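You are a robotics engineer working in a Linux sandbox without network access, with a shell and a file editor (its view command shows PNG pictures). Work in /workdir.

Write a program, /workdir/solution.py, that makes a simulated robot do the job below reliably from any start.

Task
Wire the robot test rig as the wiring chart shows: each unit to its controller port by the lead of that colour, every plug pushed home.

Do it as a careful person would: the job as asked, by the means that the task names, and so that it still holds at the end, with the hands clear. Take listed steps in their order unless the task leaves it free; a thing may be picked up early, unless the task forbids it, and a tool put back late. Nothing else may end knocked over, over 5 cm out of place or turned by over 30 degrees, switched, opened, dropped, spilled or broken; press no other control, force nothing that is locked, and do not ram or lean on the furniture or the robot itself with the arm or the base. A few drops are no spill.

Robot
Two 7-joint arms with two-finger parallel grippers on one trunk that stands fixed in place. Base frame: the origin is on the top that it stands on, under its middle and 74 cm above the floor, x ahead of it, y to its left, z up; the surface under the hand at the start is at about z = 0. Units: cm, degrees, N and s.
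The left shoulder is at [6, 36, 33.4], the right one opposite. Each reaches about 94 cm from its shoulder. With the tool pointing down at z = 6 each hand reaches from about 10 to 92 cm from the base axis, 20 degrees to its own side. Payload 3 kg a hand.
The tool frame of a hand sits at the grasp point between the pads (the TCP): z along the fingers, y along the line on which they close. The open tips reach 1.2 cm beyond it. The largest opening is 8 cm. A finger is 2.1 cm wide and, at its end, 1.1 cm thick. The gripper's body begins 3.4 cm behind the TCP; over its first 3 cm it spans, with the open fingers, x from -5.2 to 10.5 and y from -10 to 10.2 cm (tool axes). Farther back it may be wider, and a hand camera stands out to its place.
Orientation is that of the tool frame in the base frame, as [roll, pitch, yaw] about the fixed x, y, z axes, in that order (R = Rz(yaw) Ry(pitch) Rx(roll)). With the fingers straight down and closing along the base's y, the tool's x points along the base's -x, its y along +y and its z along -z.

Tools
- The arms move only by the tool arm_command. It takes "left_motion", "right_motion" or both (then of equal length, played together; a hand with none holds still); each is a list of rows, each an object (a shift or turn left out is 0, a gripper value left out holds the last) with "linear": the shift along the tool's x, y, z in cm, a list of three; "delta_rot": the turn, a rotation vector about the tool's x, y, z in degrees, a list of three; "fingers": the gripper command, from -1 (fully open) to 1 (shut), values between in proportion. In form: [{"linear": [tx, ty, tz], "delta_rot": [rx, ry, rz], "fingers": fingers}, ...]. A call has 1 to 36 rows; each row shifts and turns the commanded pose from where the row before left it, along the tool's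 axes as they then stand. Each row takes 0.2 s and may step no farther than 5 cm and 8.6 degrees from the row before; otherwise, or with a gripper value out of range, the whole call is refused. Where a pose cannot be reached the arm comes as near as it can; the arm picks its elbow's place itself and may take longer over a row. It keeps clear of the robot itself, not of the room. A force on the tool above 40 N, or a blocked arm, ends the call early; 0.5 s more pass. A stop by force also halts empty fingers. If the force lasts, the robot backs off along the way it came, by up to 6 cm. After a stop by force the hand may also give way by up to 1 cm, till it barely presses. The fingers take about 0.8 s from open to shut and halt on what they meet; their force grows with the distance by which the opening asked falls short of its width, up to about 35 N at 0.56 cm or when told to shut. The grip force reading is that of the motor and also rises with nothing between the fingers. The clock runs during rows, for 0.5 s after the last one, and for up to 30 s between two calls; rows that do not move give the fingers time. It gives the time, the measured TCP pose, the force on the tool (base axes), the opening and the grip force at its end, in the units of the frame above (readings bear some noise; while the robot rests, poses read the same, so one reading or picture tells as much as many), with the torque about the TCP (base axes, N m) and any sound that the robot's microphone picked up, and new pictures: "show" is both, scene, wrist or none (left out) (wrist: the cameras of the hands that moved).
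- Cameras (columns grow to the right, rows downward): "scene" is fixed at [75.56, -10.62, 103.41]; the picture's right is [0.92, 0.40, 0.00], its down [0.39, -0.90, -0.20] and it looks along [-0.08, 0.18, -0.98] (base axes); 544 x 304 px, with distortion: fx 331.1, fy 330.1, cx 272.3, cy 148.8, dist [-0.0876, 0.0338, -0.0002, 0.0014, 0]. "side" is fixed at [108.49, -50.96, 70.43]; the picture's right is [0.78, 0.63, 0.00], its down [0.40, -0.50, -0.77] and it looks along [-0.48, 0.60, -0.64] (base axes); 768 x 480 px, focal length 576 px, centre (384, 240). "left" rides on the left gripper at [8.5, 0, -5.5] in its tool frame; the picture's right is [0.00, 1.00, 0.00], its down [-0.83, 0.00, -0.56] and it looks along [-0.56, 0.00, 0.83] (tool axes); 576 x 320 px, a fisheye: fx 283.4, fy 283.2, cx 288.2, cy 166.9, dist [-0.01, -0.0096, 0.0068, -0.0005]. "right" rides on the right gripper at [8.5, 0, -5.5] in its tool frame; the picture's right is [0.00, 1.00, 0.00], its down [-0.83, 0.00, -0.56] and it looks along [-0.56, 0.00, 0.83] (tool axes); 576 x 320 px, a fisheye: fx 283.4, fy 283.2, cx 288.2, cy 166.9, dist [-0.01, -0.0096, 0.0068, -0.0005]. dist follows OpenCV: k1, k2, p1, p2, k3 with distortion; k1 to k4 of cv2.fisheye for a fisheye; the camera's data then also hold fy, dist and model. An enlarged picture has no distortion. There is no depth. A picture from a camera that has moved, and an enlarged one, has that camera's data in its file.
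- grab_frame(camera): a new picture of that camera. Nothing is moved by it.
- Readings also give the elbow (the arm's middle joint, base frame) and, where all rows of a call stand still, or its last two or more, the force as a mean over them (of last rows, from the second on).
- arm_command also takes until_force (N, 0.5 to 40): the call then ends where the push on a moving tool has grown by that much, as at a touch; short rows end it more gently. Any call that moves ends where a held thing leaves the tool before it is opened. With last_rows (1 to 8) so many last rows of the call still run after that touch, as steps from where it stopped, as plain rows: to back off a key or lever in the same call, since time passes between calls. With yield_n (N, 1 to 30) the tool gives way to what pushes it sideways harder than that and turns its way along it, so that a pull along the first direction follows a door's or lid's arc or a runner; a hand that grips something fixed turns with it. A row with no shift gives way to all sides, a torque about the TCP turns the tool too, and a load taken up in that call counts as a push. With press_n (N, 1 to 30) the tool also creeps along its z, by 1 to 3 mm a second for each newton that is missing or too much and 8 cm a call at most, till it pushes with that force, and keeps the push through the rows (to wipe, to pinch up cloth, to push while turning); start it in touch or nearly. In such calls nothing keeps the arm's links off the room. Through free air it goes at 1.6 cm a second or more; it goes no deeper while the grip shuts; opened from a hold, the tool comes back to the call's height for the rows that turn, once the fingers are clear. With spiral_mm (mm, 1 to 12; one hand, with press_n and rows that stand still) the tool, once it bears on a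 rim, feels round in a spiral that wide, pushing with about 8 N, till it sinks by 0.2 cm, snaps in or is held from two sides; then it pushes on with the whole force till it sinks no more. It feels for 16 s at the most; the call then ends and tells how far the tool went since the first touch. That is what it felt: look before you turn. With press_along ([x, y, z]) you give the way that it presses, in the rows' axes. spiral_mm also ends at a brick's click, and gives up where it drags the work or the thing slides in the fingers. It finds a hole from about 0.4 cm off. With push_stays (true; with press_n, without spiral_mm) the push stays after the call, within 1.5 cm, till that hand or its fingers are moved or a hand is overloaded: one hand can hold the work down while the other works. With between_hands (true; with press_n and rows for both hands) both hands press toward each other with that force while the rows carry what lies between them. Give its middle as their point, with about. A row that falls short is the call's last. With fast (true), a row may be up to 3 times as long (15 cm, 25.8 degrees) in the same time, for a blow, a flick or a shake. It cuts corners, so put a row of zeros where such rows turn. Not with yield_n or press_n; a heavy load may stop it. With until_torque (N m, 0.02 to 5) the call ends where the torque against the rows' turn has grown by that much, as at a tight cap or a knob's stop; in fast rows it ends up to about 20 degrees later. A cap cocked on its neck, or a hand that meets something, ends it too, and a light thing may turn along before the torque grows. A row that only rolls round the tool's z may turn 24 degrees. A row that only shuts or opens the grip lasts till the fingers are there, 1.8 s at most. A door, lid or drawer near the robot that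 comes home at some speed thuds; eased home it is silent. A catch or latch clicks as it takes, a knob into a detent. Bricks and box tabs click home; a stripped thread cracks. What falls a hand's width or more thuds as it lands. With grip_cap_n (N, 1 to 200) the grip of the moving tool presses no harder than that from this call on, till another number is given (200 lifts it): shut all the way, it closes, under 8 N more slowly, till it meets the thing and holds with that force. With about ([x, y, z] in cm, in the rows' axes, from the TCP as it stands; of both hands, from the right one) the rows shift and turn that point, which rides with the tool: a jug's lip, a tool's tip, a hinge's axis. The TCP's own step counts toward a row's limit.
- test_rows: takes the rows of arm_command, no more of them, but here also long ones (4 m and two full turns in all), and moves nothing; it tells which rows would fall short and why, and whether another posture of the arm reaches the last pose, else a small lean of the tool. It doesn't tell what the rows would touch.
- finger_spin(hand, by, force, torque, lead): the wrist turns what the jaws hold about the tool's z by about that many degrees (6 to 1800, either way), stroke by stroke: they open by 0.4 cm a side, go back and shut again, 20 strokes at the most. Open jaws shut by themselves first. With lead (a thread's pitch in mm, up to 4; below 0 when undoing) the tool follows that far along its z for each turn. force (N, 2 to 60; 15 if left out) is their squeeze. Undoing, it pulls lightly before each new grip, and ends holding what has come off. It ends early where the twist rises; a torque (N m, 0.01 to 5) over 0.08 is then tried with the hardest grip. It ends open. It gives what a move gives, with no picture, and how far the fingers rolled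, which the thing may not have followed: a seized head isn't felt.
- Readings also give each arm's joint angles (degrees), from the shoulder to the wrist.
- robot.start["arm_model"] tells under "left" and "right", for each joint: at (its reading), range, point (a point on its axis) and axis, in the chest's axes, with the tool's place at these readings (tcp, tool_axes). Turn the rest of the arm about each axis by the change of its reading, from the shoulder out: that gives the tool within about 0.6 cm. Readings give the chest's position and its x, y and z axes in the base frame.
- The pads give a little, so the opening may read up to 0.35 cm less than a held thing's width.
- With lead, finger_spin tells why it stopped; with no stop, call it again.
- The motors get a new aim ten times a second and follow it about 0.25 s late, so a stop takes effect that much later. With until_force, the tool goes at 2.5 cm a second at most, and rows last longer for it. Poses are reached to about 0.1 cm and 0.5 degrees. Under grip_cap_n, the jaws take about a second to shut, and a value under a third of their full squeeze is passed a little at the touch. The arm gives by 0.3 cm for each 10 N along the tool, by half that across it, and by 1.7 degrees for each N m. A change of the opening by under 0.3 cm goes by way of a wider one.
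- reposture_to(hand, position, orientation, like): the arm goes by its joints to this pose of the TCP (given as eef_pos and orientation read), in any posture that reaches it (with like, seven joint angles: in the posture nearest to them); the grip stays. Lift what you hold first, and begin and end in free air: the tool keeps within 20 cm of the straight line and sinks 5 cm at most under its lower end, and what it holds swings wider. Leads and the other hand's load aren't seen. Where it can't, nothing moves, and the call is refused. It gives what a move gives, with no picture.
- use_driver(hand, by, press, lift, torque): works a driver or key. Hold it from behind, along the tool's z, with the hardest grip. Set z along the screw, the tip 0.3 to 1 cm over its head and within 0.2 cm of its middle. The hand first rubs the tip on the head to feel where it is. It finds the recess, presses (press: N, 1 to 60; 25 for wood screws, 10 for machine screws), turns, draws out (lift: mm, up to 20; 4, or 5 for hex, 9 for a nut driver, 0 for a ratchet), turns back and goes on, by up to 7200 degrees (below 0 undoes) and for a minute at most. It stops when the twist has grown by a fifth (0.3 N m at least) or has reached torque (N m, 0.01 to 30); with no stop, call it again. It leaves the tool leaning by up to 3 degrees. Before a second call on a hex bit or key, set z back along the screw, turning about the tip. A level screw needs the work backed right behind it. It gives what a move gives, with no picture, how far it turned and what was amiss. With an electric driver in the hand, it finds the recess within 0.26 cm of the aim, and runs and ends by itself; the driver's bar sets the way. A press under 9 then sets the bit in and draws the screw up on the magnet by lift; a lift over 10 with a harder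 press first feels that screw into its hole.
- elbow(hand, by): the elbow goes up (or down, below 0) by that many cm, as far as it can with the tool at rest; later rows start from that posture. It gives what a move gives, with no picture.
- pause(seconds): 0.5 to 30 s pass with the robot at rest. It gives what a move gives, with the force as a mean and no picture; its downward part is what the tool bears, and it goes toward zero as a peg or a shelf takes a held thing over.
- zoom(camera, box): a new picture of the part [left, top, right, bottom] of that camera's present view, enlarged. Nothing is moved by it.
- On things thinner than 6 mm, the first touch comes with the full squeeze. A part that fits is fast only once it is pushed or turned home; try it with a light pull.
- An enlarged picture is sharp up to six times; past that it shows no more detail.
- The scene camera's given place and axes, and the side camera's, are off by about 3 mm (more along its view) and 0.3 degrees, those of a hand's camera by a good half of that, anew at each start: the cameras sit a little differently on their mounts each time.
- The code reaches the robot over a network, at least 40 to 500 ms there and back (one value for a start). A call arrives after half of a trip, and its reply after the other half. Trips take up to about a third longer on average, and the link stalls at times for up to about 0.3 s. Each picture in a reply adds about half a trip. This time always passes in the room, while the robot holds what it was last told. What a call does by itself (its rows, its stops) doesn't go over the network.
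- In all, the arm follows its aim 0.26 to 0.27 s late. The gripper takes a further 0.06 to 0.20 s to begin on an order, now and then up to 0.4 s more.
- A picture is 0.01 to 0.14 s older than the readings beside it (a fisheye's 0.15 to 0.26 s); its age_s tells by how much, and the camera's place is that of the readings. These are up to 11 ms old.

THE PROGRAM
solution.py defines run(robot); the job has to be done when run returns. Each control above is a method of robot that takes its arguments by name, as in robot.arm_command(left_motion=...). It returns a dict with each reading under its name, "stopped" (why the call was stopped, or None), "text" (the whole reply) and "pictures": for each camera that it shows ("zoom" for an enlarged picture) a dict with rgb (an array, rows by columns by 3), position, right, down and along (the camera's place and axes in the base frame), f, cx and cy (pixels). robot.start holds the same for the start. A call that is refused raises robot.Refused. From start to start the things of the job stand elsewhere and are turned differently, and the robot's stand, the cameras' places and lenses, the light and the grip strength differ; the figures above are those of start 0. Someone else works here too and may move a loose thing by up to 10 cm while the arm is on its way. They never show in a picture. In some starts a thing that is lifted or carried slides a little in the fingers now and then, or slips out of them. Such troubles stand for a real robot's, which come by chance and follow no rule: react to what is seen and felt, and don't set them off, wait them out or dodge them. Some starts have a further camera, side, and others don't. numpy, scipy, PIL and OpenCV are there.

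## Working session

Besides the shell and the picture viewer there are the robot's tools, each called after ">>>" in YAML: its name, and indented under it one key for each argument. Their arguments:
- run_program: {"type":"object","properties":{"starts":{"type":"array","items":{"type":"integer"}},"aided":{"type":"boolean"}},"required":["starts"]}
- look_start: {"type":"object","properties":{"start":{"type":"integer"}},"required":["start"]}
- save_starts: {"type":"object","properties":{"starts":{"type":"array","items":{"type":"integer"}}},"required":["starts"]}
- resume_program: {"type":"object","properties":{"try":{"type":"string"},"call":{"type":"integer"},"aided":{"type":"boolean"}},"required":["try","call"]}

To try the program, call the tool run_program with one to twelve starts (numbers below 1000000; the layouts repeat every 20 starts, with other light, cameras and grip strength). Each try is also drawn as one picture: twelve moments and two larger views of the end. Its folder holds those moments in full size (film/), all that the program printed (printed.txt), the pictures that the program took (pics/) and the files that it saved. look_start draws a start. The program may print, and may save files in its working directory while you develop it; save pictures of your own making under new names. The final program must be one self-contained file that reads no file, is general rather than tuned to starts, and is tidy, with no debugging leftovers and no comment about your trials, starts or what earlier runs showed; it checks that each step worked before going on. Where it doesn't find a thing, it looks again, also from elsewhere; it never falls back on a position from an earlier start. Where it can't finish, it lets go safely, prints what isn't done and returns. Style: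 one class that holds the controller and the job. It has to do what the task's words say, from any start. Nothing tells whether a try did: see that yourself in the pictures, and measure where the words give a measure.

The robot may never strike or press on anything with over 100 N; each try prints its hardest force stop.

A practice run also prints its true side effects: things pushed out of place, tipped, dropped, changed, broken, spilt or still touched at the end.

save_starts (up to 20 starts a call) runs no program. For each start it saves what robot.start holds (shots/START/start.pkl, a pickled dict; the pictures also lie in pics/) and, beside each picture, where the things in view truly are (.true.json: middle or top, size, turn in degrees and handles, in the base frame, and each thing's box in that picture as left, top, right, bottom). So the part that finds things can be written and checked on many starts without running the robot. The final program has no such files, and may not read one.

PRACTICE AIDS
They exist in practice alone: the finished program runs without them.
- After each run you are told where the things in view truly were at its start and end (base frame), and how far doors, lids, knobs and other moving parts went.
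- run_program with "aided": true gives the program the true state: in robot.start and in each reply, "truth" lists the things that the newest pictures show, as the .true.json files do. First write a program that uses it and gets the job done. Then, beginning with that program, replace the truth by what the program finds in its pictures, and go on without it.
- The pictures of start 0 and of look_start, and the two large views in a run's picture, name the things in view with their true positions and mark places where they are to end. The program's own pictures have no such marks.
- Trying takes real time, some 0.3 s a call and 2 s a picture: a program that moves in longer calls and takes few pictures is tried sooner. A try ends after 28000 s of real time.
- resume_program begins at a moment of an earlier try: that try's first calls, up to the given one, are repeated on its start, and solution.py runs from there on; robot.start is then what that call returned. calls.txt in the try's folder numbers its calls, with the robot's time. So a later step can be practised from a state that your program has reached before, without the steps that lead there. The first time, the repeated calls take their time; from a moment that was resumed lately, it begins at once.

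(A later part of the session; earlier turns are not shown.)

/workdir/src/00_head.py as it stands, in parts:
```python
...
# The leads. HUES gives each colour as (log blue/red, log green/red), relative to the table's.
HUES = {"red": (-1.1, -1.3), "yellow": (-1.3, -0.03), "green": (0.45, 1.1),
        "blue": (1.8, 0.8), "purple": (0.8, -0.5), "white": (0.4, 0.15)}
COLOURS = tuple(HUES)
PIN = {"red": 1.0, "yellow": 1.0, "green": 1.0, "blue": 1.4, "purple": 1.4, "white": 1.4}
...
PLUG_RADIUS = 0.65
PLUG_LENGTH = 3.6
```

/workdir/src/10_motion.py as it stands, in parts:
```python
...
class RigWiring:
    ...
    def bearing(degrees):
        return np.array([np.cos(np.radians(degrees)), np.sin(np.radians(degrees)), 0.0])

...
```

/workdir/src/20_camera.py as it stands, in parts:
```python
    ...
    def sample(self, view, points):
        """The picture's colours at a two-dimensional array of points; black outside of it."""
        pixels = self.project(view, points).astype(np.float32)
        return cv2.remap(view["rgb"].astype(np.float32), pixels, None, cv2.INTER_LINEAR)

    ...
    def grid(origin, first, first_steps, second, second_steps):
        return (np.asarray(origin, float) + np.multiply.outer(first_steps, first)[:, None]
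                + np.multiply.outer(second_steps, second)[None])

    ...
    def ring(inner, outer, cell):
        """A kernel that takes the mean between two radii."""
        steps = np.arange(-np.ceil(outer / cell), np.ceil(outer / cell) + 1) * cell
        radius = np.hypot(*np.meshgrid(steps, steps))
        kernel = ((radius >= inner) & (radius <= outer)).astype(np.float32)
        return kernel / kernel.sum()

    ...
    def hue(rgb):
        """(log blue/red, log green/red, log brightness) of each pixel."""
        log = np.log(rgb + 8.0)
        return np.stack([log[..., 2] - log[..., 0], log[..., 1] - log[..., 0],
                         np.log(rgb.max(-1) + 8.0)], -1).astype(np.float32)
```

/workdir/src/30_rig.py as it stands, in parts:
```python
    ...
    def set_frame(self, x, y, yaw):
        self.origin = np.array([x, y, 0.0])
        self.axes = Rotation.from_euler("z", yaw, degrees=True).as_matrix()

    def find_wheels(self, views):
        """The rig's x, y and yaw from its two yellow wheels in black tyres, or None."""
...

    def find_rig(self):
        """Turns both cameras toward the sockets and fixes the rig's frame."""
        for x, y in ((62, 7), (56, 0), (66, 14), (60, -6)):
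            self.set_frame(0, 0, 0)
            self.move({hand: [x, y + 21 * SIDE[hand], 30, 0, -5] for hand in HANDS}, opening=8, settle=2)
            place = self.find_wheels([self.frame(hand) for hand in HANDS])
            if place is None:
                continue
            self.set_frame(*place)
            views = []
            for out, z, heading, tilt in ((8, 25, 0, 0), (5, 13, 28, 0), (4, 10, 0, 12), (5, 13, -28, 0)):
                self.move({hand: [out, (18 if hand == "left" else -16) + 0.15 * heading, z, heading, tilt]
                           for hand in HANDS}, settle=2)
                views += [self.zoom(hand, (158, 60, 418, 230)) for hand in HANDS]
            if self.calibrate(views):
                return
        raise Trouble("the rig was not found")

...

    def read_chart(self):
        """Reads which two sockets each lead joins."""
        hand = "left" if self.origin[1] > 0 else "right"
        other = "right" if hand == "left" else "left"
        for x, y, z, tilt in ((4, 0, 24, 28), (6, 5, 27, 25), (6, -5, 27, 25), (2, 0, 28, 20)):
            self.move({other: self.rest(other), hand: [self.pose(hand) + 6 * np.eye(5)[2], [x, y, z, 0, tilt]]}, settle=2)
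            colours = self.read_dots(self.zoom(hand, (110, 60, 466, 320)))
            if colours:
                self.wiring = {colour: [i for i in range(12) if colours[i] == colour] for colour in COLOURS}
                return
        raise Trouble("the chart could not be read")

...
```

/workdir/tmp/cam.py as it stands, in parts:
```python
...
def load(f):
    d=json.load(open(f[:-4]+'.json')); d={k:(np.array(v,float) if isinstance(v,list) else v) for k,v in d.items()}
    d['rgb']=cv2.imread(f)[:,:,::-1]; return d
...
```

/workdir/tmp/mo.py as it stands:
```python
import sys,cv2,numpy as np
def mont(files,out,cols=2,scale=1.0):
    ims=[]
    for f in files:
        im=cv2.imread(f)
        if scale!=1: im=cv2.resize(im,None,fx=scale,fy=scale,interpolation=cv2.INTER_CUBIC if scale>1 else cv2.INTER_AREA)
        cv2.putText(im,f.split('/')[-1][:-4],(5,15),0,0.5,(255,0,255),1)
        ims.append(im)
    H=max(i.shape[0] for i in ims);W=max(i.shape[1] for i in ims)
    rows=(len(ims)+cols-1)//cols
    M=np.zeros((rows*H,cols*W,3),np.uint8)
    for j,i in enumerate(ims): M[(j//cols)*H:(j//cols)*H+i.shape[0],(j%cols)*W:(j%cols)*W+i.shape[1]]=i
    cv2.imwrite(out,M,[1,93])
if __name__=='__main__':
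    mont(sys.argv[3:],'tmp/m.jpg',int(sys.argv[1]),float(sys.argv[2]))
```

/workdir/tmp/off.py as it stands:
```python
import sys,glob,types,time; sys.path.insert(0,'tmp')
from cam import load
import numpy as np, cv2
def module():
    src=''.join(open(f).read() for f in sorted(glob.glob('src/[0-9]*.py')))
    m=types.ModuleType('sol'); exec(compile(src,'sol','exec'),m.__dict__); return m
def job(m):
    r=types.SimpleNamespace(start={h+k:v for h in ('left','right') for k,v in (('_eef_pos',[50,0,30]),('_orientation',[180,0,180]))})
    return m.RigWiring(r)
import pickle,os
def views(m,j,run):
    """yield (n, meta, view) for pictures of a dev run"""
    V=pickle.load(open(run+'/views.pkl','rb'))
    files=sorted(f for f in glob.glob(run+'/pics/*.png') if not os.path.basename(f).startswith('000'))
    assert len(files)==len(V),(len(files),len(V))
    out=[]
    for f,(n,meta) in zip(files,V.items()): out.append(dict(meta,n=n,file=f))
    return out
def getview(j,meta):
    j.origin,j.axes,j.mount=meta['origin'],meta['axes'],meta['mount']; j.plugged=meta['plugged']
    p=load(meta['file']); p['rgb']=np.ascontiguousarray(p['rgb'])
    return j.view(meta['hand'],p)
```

```bash
cd /workdir && python3 - <<'EOF'
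p='src/00_head.py'
s=open(p).read()
s=s.replace('''HUES = {"red": (-1.1, -1.3), "yellow": (-1.3, -0.03), "green": (0.45, 1.1),
        "blue": (1.8, 0.8), "purple": (0.8, -0.5), "white": (0.4, 0.15)}''','''HUES = {"red": (-0.8, -0.92), "yellow": (-0.8, 0.03), "green": (0.53, 0.92),
        "blue": (1.3, 0.5), "purple": (0.7, -0.3), "white": (0.35, 0.13)}''')
s+='' 
s=s.replace('''PLUG_LENGTH = 3.6
''','''PLUG_LENGTH = 3.6
CABLE_LENGTH = 34.0

# The map of the table in front of the rig.
CELL = 0.1
MAP_CORNER = np.array([0.0, -52.0])
MAP_SHAPE = (400, 1040)
''')
open(p,'w').write(s)
p='src/30_rig.py'
s=open(p).read()
s=s.replace("((4, 0, 24, 28), (6, 5, 27, 25), (6, -5, 27, 25), (2, 0, 28, 20))","((6, 0, 27, 25), (6, 5, 27, 25), (6, -5, 27, 25), (3, 0, 29, 28))")
open(p,'w').write(s)
EOF
cat > src/40_leads.py <<'EOF'
    # ------------------------------------------------------------------ the leads on the table

    def colour_shares(self, rgb, table):
        """For each lead colour, how fully each pixel has it, against the table's colour there."""
        tint = self.hue(rgb) - self.hue(table)
        hues = np.array(list(HUES.values()), np.float32)
        sizes = np.linalg.norm(hues, axis=1)
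        along = tint[..., :2] @ (hues / sizes[:, None]).T
        nearest = along[..., :5].argmax(-1)
        shares = np.clip((along / sizes - 0.3) / 0.3, 0, 1)
        shares[..., :5] *= (nearest[..., None] == np.arange(5)) & (tint[..., 2:] > -1.3)
        neutral = (shares[..., :5].max(-1) < 0.1) & (along[..., 5] > along[..., :5].max(-1) - 0.02)
        lighter = np.log(rgb[..., 2] + 8) - np.log(table[..., 2] + 8)
        redness = np.log(rgb[..., 0] + 8) - np.log(table[..., 0] + 8)
        shares[..., 5] *= neutral * np.clip(lighter / 0.1, 0, 1) * (redness > -0.25)
        return {colour: shares[..., i] for i, colour in enumerate(COLOURS)}

    def draw_map(self, views):
        """For each colour, where on the table the views show it; each place from its nearest view."""
        points = self.grid([*MAP_CORNER, 0.45], [CELL, 0, 0], np.arange(MAP_SHAPE[0]),
                           [0, CELL, 0], np.arange(MAP_SHAPE[1]))
        layers = {colour: np.zeros(MAP_SHAPE, np.float32) for colour in COLOURS}
        nearest = np.full(MAP_SHAPE, np.inf)
        for view in views:
            rgb = self.sample(view, points)
            seen = cv2.erode(rgb.any(-1).astype(np.uint8), np.ones((3, 3))) > 0
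            rgb[~seen] = np.median(rgb[seen], 0)
            table = cv2.medianBlur(rgb.astype(np.uint8), 45).astype(np.float32)
            distance = np.linalg.norm(points - view["eye"], axis=-1)
            better = seen & (distance < nearest)
            nearest[better] = distance[better]
            for colour, share in self.colour_shares(rgb, table).items():
                layers[colour][better] = share[better]
        tinted = cv2.dilate(np.maximum(layers["blue"], np.maximum(layers["green"], layers["purple"])), np.ones((3, 3)))
        layers["white"] *= 1 - tinted
        return layers

    @staticmethod
    def at(layer, points):
        cells = np.moveaxis((points[..., :2] - MAP_CORNER) / CELL, -1, 0)
        return map_coordinates(layer, cells, order=1)

    def around(self, places, along, across):
        """The points that lie so far along and across each of the places [x, y, heading]."""
        places = np.asarray(places, float)
        ahead = np.exp(1j * np.radians(places[..., 2:3]))
        points = places[..., 0:1] + 1j * places[..., 1:2] + ahead * np.add.outer(along, 1j * np.array(across)).ravel()
        return np.stack([points.real, points.imag], -1)

    def find_plugs(self, layers, colour):
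        """The places [x, y, heading] of the loose plugs of a colour, the clearest first."""
        own = cv2.GaussianBlur(layers[colour], (0, 0), 0.8)
        hidden = np.max([layers[other] for other in COLOURS if other != colour], 0)
        shown = np.maximum(own, 0.45 * cv2.dilate(hidden, np.ones((3, 3))))

        def likeness(places):
            def mean(layer, along, across):
                return self.at(layer, self.around(places, along, across)).mean(-1)
            body = np.arange(0.15, 2.5, 0.2)
            return (1.5 * mean(shown, body, [-0.52, -0.4, 0, 0.4, 0.52]) + 0.3 * mean(shown, np.arange(2.7, 4.6, 0.2), [-0.1, 0.1])
                    - 0.35 * mean(own, body, [-0.8, 0.8]) - 0.35 * mean(own, [-0.2, -0.4], [-0.5, -0.2, 0.2, 0.5])
                    - 0.3 * mean(own, [3.1, 3.4, 3.7], [-0.6, 0.6])) / 1.8

        thick = cv2.filter2D(own, -1, self.ring(0, 0.65, CELL))
        plugs = []
        for cell in np.argwhere((thick == maximum_filter(thick, 9)) & (thick > 0.5))[:200]:
            x, y = MAP_CORNER + cell * CELL
            places = np.array([[x - s * np.cos(a), y - s * np.sin(a), np.degrees(a)]
                               for a in np.radians(np.arange(-180, 180, 10)) for s in (0.65, 1.25, 1.85)])
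            scores = likeness(places)
            if scores.max() > 0.45:
                place = places[scores.argmax()]
                fit = minimize(lambda p: -likeness(p), place, method="Nelder-Mead", options={
                    "initial_simplex": place + np.vstack([np.zeros(3), np.diag([0.2, 0.2, 6])]), "xatol": 0.05, "fatol": 0.002})
                plugs.append((-fit.fun, fit.x))
        found = []
        for score, place in sorted(plugs, key=lambda plug: -plug[0]):
            middle = self.around(place, [1.25], [0])
            if score > 0.6 and all(np.linalg.norm(middle - self.around(other, [1.25], [0])) > 1.1 for other in found):
                found.append(place); self.scores.append(round(score, 2))
        return found

    def trace(self, layers, colour, plug):
        """Follows a plug's cable: places [x, y, heading] every half centimetre from the plug's front."""
        own = cv2.GaussianBlur(layers[colour], (0, 0), 1.2)
        hidden = cv2.dilate(np.max([layers[other] for other in COLOURS if other != colour], 0), np.ones((3, 3)))
        shown = np.maximum(own, 0.4 * hidden)
        turns = np.arange(-21, 22, 3.5)
        paths = np.column_stack([self.around(plug, np.arange(0, 3.6, 0.5), [0]), np.full(8, plug[2])])[None]
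        scores = np.zeros(1)
        for _ in range(int(CABLE_LENGTH * 2)):
            ends = paths[:, None, -1] + np.outer(turns, [0, 0, 1])
            steps = self.around(ends, [0.25, 0.5], [0])
            ends[..., :2] = steps[..., 1, :]
            totals = (scores[:, None] + self.at(shown, steps).mean(-1) - 0.25 * (turns / 15) ** 2).ravel()
            order = np.argsort(-totals)
            ends = ends.reshape(-1, 3)
            _, first = np.unique(np.round(ends[order] / [0.15, 0.15, 7]), axis=0, return_index=True)
            keep = order[np.sort(first)[:150]]
            paths, scores = np.concatenate([paths[keep // len(turns)], ends[keep, None]], 1), totals[keep]
        return paths[0]

EOF
cat > tmp/lm.py <<'EOF'
from off import *
PAL=dict(red=(0,0,220),yellow=(0,200,230),green=(0,170,0),blue=(230,80,0),purple=(170,0,150),white=(255,255,255))
def render(m,j,L,plugs=None,traces=None,marks=()):
    im=np.full(m.MAP_SHAPE+(3,),90,np.float32)
    for c in L: im+=L[c][...,None]*(np.array(PAL[c])-im)
    im=im.astype(np.uint8)
    def px(p): return tuple(((np.array(p[:2])-m.MAP_CORNER)/m.CELL)[::-1].round().astype(int).tolist())
    for t in traces or []:
        for p in t: cv2.circle(im,px(p),0,(0,0,0),-1)
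    for p in plugs or []:
        q=j.around(p,[-.3,3],[-.9,.9])[[0,1,3,2]]
        for a,b in ((0,1),(1,2),(3,0)): cv2.line(im,px(q[a]),px(q[b]),(255,255,0),1)
    for p in marks: cv2.circle(im,px(p),4,(255,0,255),1)
    return im
if __name__=='__main__':
    m=module(); j=job(m); np.set_printoptions(precision=2,suppress=True)
    ims=[]
    for run in sys.argv[1:]:
        if '006_' in run:
            j=job(m)
            ld=lambda h,f: j.view(h,load(run+'/pics/'+f))
            j.set_frame(*j.find_wheels([ld('left','001_left.png'),ld('right','001_right.png')]))
            vs=[ld('left','003_zoom.png'),ld('right','004_zoom.png')]; T=[]
        else:
            V=[v for v in views(m,j,run) if 'zoom' in v['file'] and 'find_rig' not in v['by'] and 'read_chart' not in v['by']]
            vs=[getview(j,v) for v in V[:2]]; T=[t for v in V[:2] for t in v['truth'] if 'plug' in t['name']]
        t0=time.time(); L=j.draw_map(vs); t1=time.time()
        P=[];TR=[];s=''
        for c in m.COLOURS:
            j.scores=[]
            pl=j.find_plugs(L,c); P+=pl; TR+=[j.trace(L,c,p) for p in pl[:1]]
            s+=f' {c[0]}{np.array(j.scores)}'
            for p in pl:
                for t in T:
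                    q=j.axes.T@(np.array(t['centre'])-j.origin)+j.bearing(t['yaw']-90)*(m.PIN[c]-(3.6+m.PIN[c])/2)
                    if t['name']==c+' plug' and np.linalg.norm(q[:2]-p[:2])<2:
                        e=np.array([*(p[:2]-q[:2]),(p[2]-t['yaw']+270)%360-180])
                        if np.abs(e/[.3,.2,4]).max()>1: s+=f'!{e}'
                        break
        print(run[5:],s,f'{t1-t0:.1f} {time.time()-t1:.1f}')
        im=render(m,j,L,P,TR); cv2.putText(im,run[5:],(5,390),0,.6,(255,0,255),1); ims.append(im)
    ims+=[ims[0]*0]*(len(ims)%2)
    cv2.imwrite('tmp/m.jpg',np.vstack([np.hstack(ims[i:i+2]) for i in range(0,len(ims),2)]),[1,90])
EOF
python3 tmp/lm.py runs/007_*
```

```text
007_start0  r[0.94 0.93 0.76 0.69 0.65] y[0.83 0.79] g[0.93 0.92] b[0.91 0.87]![-0.35 -0.19  0.21]![-0.56 -0.1   0.58] p[] w[0.9  0.83]![-0.36  0.22 -0.17] 0.5 1.3
007_start10  r[0.94 0.94 0.74 0.74 0.68] y[0.84 0.8 ] g[0.87 0.84]![-0.29  0.22  0.14] b[0.92 0.89] p[0.92 0.91] w[0.92 0.89]![-0.36  0.13  0.46]![-0.36  0.13  0.06] 0.5 1.3
007_start3  r[0.93 0.92 0.74 0.72 0.7 ] y[0.94 0.94] g[0.87 0.87]![-0.4   0.13  0.12]![-0.4   0.06 -0.18] b[0.91 0.91] p[0.91 0.91] w[0.93 0.87] 0.5 1.3
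007_start5  r[0.89 0.86 0.72 0.71 0.67] y[0.91 0.91]![-0.34 -0.03  0.7 ] g[0.91 0.9 ] b[0.89 0.86]![-0.53 -0.05  0.75]![-0.56 -0.1   0.78] p[0.93 0.92] w[0.94 0.92] 0.5 1.3
007_start6  r[0.94 0.92 0.74 0.73 0.71] y[0.93 0.91] g[0.88 0.87]![-0.4   0.24 -0.17]![-0.41  0.19  0.01] b[0.9 0.9]![-0.34 -0.06 -0.41]![-0.42 -0.02 -0.23] p[0.91 0.9 ] w[0.92 0.85]![-0.3   0.13 -0.78] 0.6 1.4
007_start8  r[0.94 0.93 0.72 0.7  0.68] y[0.94 0.93]![-0.32  0.04  0.03]![-0.34  0.04  0.03] g[0.9  0.82]![-0.34  0.24 -0.71]![-0.48  0.16  1.1 ] b[0.93 0.92]![-0.32  0.06  0.09]![-0.4   0.04  0.05] p[0.82 0.78] w[0.94 0.93] 0.5 1.4
```

View /workdir/tmp/m.jpg

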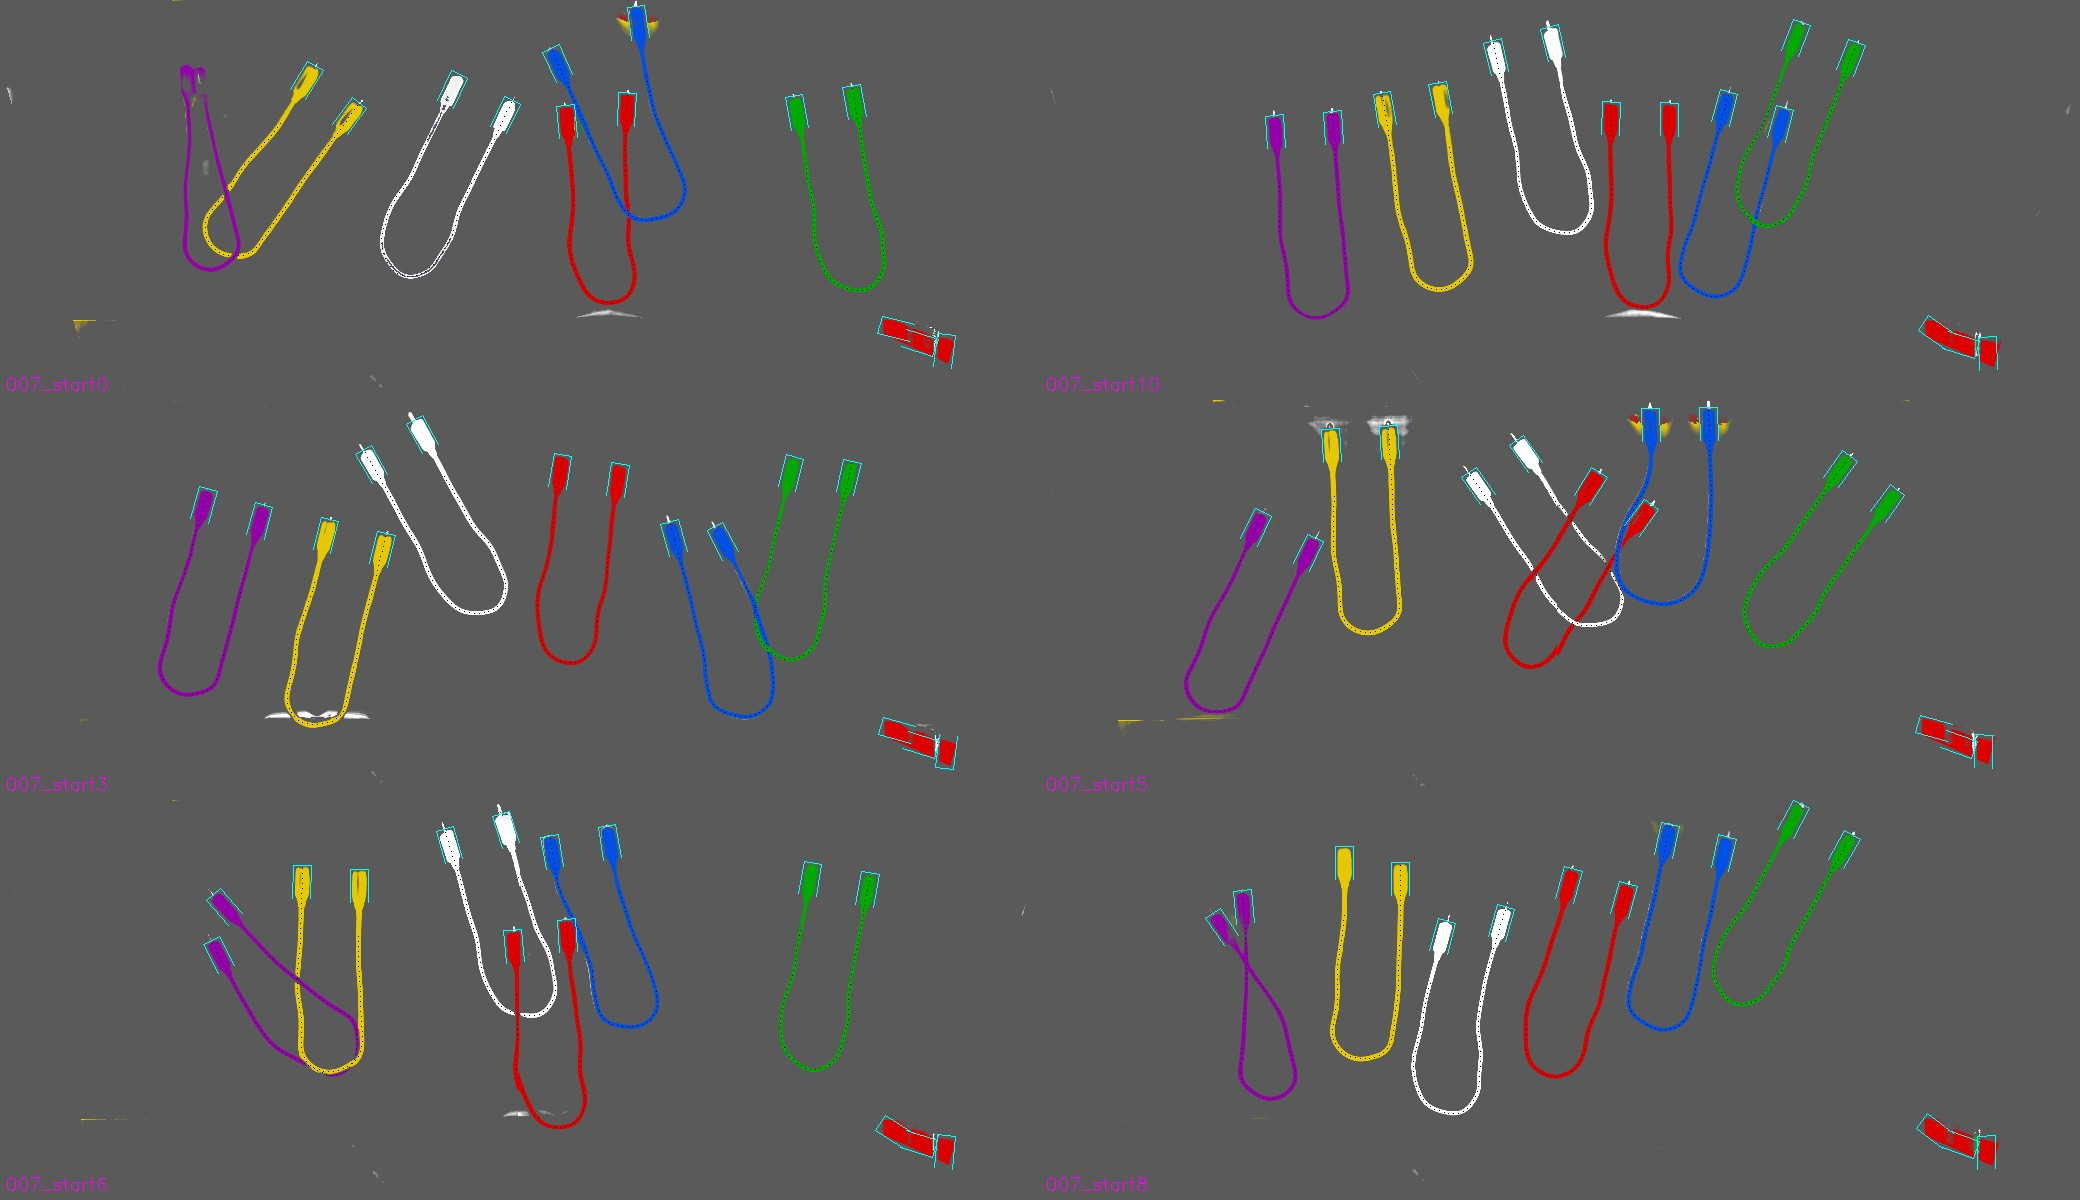

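```bash
cd /workdir && python3 - <<'EOF'
import cv2,numpy as np
a=cv2.imread('runs/007_start0/pics/024_zoom.png'); b=cv2.imread('runs/007_start8/pics/027_zoom.png')
o=np.hstack([cv2.resize(a[250:450,330:500],None,fx=4,fy=4,interpolation=cv2.INTER_CUBIC),cv2.resize(b[250:450,330:500],None,fx=4,fy=4,interpolation=cv2.INTER_CUBIC)])
cv2.imwrite('tmp/m.jpg',o)
EOF
```

```text
(no output)
```

View /workdir/tmp/m.jpg

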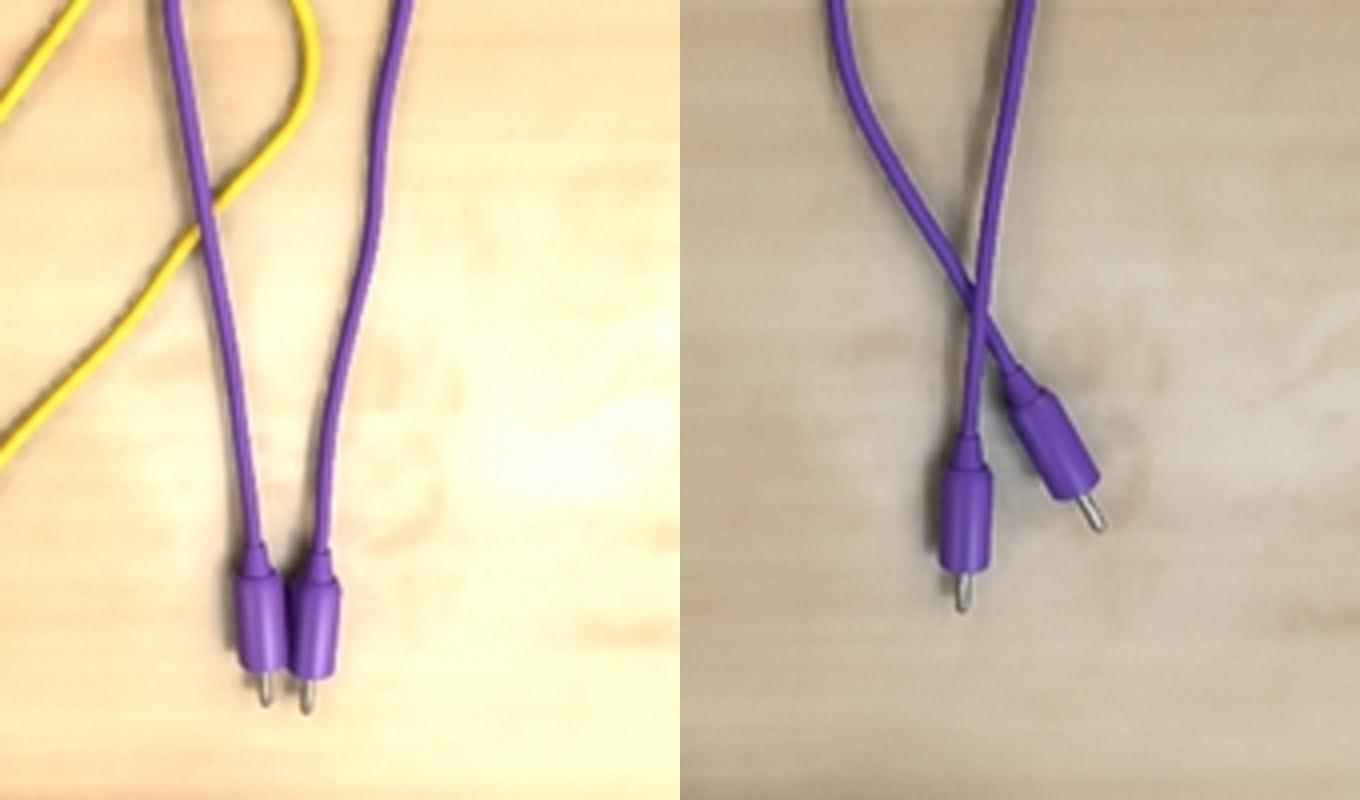

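```bash
cd /workdir && python3 - <<'EOF'
p='src/40_leads.py'
s=open(p).read()
a=s.index('    def colour_shares'); b=s.index('    @staticmethod\n    def at(')
s=s[:a]+'''    @staticmethod
    def colour_shares(tint):
        """For each lead colour, how fully each pixel has it; tint is its hue less the table's."""
        def distance(colour, least, most):
            hue = np.array(HUES[colour], np.float32)
            amount = np.clip(tint[..., :2] @ hue / (hue @ hue), least, most)
            return np.linalg.norm(tint[..., :2] - amount[..., None] * hue, axis=-1)

        plain = distance("white", -0.3, 1.1)
        distances = {colour: distance(colour, 0.85, 2.0) for colour in COLOURS if colour != "white"}
        nearest = np.min(list(distances.values()), 0)
        share = np.clip(0.5 + 1.5 * (plain - nearest) / (plain + nearest), 0, 1) * (tint[..., 2] > -1.4)
        shares = {colour: share * (distances[colour] == nearest) for colour in distances}
        shares["white"] = np.clip(tint[..., 0] / HUES["white"][0] * 2 - 0.5, 0, 1) * (plain < 0.15) * (tint[..., 2] > -0.7)
        return shares

    def draw_map(self, views):
        """For each colour, where on the table the views show it; each place from its nearest view."""
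        points = self.grid([*MAP_CORNER, 0.45], [CELL, 0, 0], np.arange(MAP_SHAPE[0]),
                           [0, CELL, 0], np.arange(MAP_SHAPE[1]))
        layers = {colour: np.zeros(MAP_SHAPE, np.float32) for colour in COLOURS}
        nearest = np.full(MAP_SHAPE, np.inf)
        for view in views:
            rgb = self.sample(view, points)
            seen = cv2.erode(rgb.any(-1).astype(np.uint8), np.ones((3, 3))) > 0
            table = seen & (points[..., 0] < TABLE_EDGE)
            tint = self.hue(rgb)
            tint -= np.median(tint[table], 0)
            shares = self.colour_shares(tint)
            coloured = cv2.dilate(sum(shares[colour] for colour in COLOURS if colour != "white"), np.ones((3, 3)))
            # White is told from glare on the table by being bluer and lighter than its surroundings.
            shares["white"] = 1 - coloured
            for measure, least, span in ((tint[..., 0], 0.08, 0.1), (np.log(rgb[..., 2] + 8), 0.03, 0.1)):
                measure = np.where(table & (coloured < 0.3), measure - np.median(measure[table]), 0)
                local = cv2.medianBlur(np.clip(128 + 100 * measure, 0, 255).astype(np.uint8), 45) / 100 - 1.28
                shares["white"] *= np.clip((measure - local - least) / span, 0, 1)
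            distance = np.linalg.norm(points - view["eye"], axis=-1)
            better = seen & (distance < nearest)
            nearest[better] = distance[better]
            for colour, share in shares.items():
                layers[colour][better] = share[better]
        return layers

'''+s[b:]
s=s.replace('''        plugs = []
        for cell in''','''        thick[int(TABLE_EDGE / CELL):] = 0
        plugs = []
        for cell in''')
open(p,'w').write(s)
p='src/00_head.py'
s=open(p).read()
s=s.replace('CELL = 0.1\n','TABLE_EDGE = 31.7\nCELL = 0.1\n')
open(p,'w').write(s)
EOF
sed -i 's/\[.3,.2,4\]/[.6,.3,4]/' tmp/lm.py
python3 tmp/lm.py runs/007_start{0,5,8,3} runs/006_* && python3 -c "
import cv2;a=cv2.imread('/workdir/tmp/m.jpg');cv2.imwrite('/workdir/tmp/m.jpg',cv2.resize(a,None,fx=.7,fy=.7,interpolation=cv2.INTER_AREA))"
```

```text
007_start0  r[0.95 0.94] y[0.87 0.85] g[0.93 0.92] b[0.92 0.91] p[0.85 0.85] w[0.93 0.92] 0.6 1.3
007_start5  r[0.92 0.9 ] y[0.91 0.9 ] g[0.91 0.9 ] b[0.93 0.92] p[0.93 0.93] w[0.94 0.92] 0.6 1.4
007_start8  r[0.94 0.94] y[0.92 0.92] g[0.92 0.9 ] b[0.93 0.92] p[0.93 0.93] w[0.94 0.93] 0.5 1.6
007_start3  r[0.94 0.93] y[0.93 0.93] g[0.88 0.86] b[0.89 0.89] p[0.93 0.92] w[0.94 0.87] 0.6 1.7
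006_start1  r[0.92 0.87] y[0.94 0.92] g[0.91 0.9 ] b[0.91 0.9 ] p[0.94 0.89] w[0.92 0.9 ] 0.7 1.7
006_start12  r[0.91 0.9 ] y[0.86 0.86] g[0.9  0.89] b[0.93 0.9 ] p[0.91 0.87] w[0.94 0.93] 0.5 1.3
006_start16  r[0.7] y[0.9  0.85] g[0.94 0.92] b[0.92 0.91] p[0.94 0.93] w[0.92 0.73] 0.5 1.6
006_start17  r[0.93 0.81] y[0.93 0.92] g[0.91 0.9 ] b[0.94 0.94] p[0.93 0.91] w[0.94 0.93] 0.6 1.7
006_start19  r[0.94 0.94] y[0.93 0.92] g[0.92 0.9 ] b[0.94 0.92] p[0.92 0.92] w[0.93 0.93] 0.5 1.8
006_start2  r[0.93 0.93] y[0.91 0.89] g[0.92 0.91] b[0.94 0.92] p[0.94 0.93] w[0.94 0.93] 0.6 2.0
006_start25  r[0.93 0.89] y[0.91 0.9 ] g[0.93 0.92] b[0.91 0.9 ] p[0.94 0.92] w[0.94 0.91] 0.6 1.5
006_start33  r[0.93 0.93] y[0.92 0.92] g[0.92 0.92] b[0.93 0.88] p[0.93 0.92] w[0.93 0.91] 0.4 1.6
006_start4  r[0.93 0.88] y[0.92 0.89] g[0.94 0.92] b[0.92 0.91] p[0.92 0.89] w[0.94 0.93] 0.5 1.5
006_start51  r[0.93 0.92] y[0.91 0.91] g[0.88 0.87] b[0.91 0.89] p[0.92 0.91] w[0.93 0.92] 0.5 1.5
006_start7  r[0.88 0.85] y[0.88 0.86] g[0.9  0.89] b[0.93 0.93] p[0.91 0.9 ] w[0.94 0.93] 0.5 1.5
006_start9  r[0.94 0.93] y[0.9  0.87] g[0.91 0.9 ] b[0.92 0.92] p[0.93 0.93] w[0.92 0.92] 0.6 1.5
```

View /workdir/tmp/m.jpg

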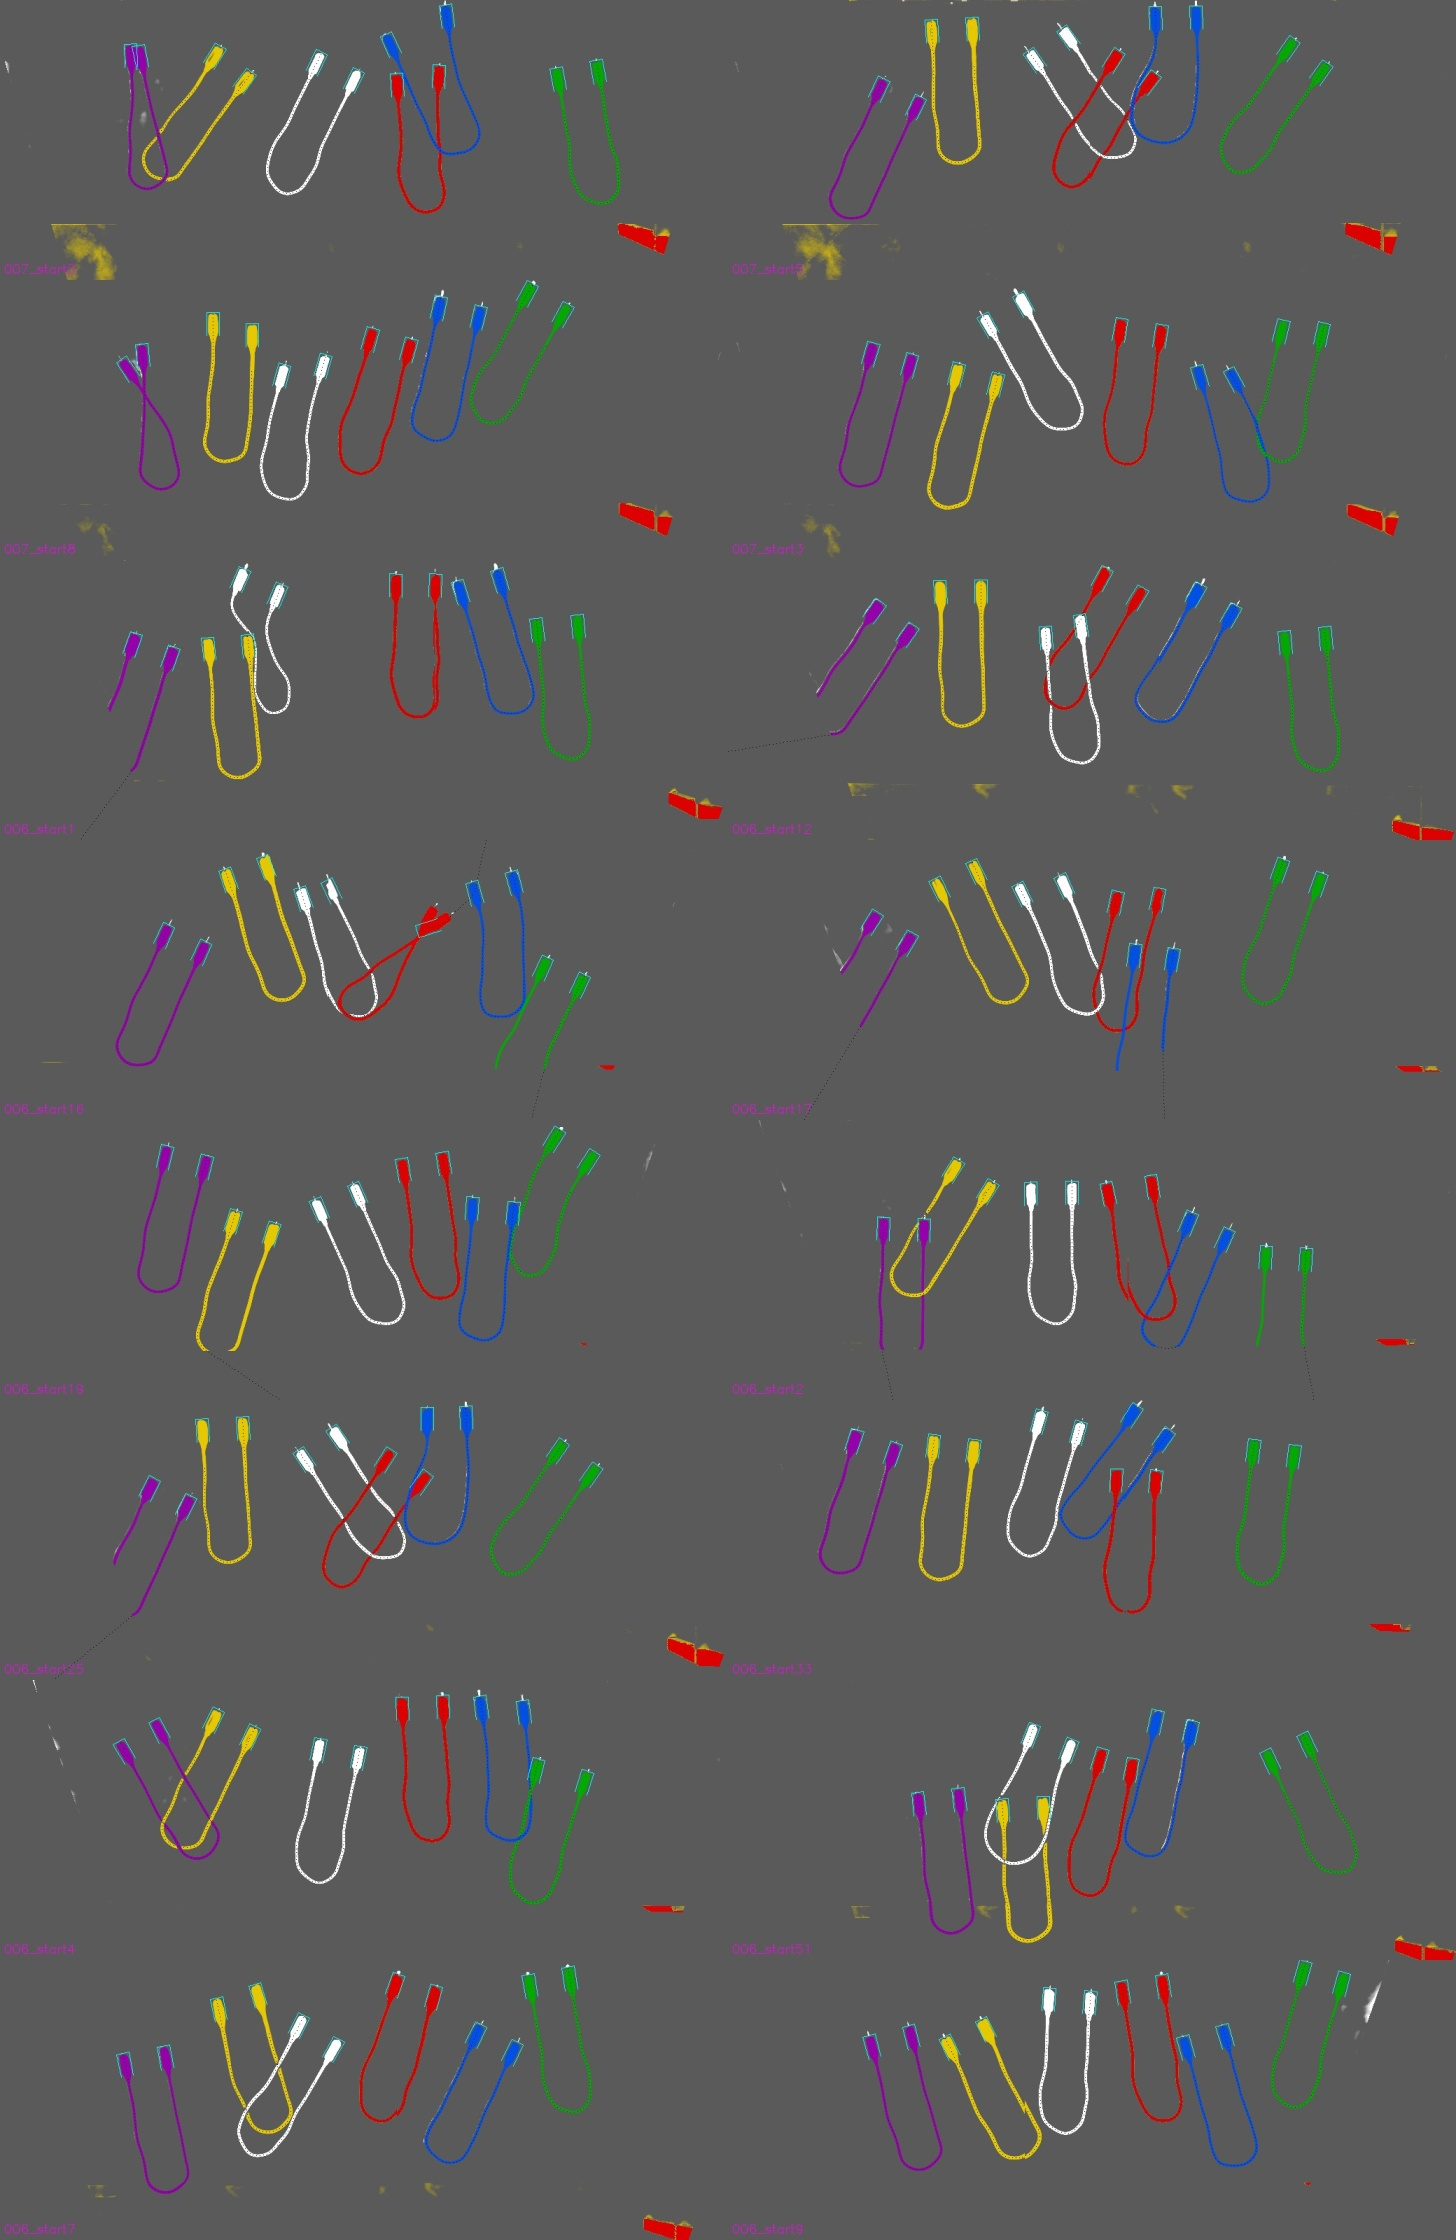

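```bash
cd /workdir && python3 tmp/mo.py 4 0.7 runs/004_start0/pics/0{16,19,23,27}_zoom.png; python3 - <<'EOF'
import pickle
s=pickle.load(open('/workdir/shots/0/start.pkl','rb'))
for h in ('left','right'):
    a=s['arm_model'][h]
    print(h,a if not isinstance(a,dict) else {k:(v if k!='joints' else [(j['range']) for j in v]) for k,v in a.items()})
EOF
```

```text
left {'at': [-11.84, -3.04, 31.94, 128.13, 1.98, 54.47, 18.92], 'range': [[-164.0, 164.0], [-99.0, 99.0], [-164.0, 164.0], [6.0, 174.0], [-164.0, 164.0], [-33.0, 179.0], [-209.0, 119.0]], 'point': [[6.0, 36.0, 0.0], [6.0, 36.0, 0.0], [4.36, 35.66, 31.56], [12.1, 32.82, 31.93], [46.1, 20.86, 16.33], [46.1, 20.86, 16.33], [54.42, 18.01, 5.63]], 'axis': [[0.0, 0.0, -1.0], [-0.2051, 0.9787, 0.0], [0.052, 0.0109, -0.9986], [0.343, 0.9389, 0.0281], [-0.7699, 0.2639, 0.5811], [0.3243, 0.946, 0.0], [0.0, 0.0, 1.0]], 'slides': [False, False, False, False, False, False, False], 'tcp': [54.42, 18.01, -4.37], 'tool_axes': [[-1.0, 0.0, 0.0], [0.0, 1.0, 0.0], [0.0, 0.0, -1.0]]}
right {'at': [6.8, -13.43, 5.74, 137.16, 1.6, 56.22, 11.49], 'range': [[-164.0, 164.0], [-99.0, 99.0], [-164.0, 164.0], [6.0, 174.0], [-164.0, 164.0], [-33.0, 179.0], [-209.0, 119.0]], 'point': [[6.0, -36.0, 0.0], [6.0, -36.0, 0.0], [-1.29, -36.87, 30.74], [6.54, -35.1, 32.65], [42.27, -27.61, 18.15], [42.27, -27.61, 18.15], [50.89, -25.86, 7.45]], 'axis': [[0.0, 0.0, 1.0], [-0.1184, 0.993, 0.0], [-0.2306, -0.0275, 0.9727], [-0.2143, 0.9765, -0.0232], [0.8145, 0.1655, -0.556], [-0.1992, 0.98, 0.0], [0.0, 0.0, -1.0]], 'slides': [False, False, False, False, False, False, False], 'tcp': [50.89, -25.86, -2.55], 'tool_axes': [[-1.0, 0.0, 0.0], [0.0, 1.0, 0.0], [0.0, 0.0, -1.0]]}
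```

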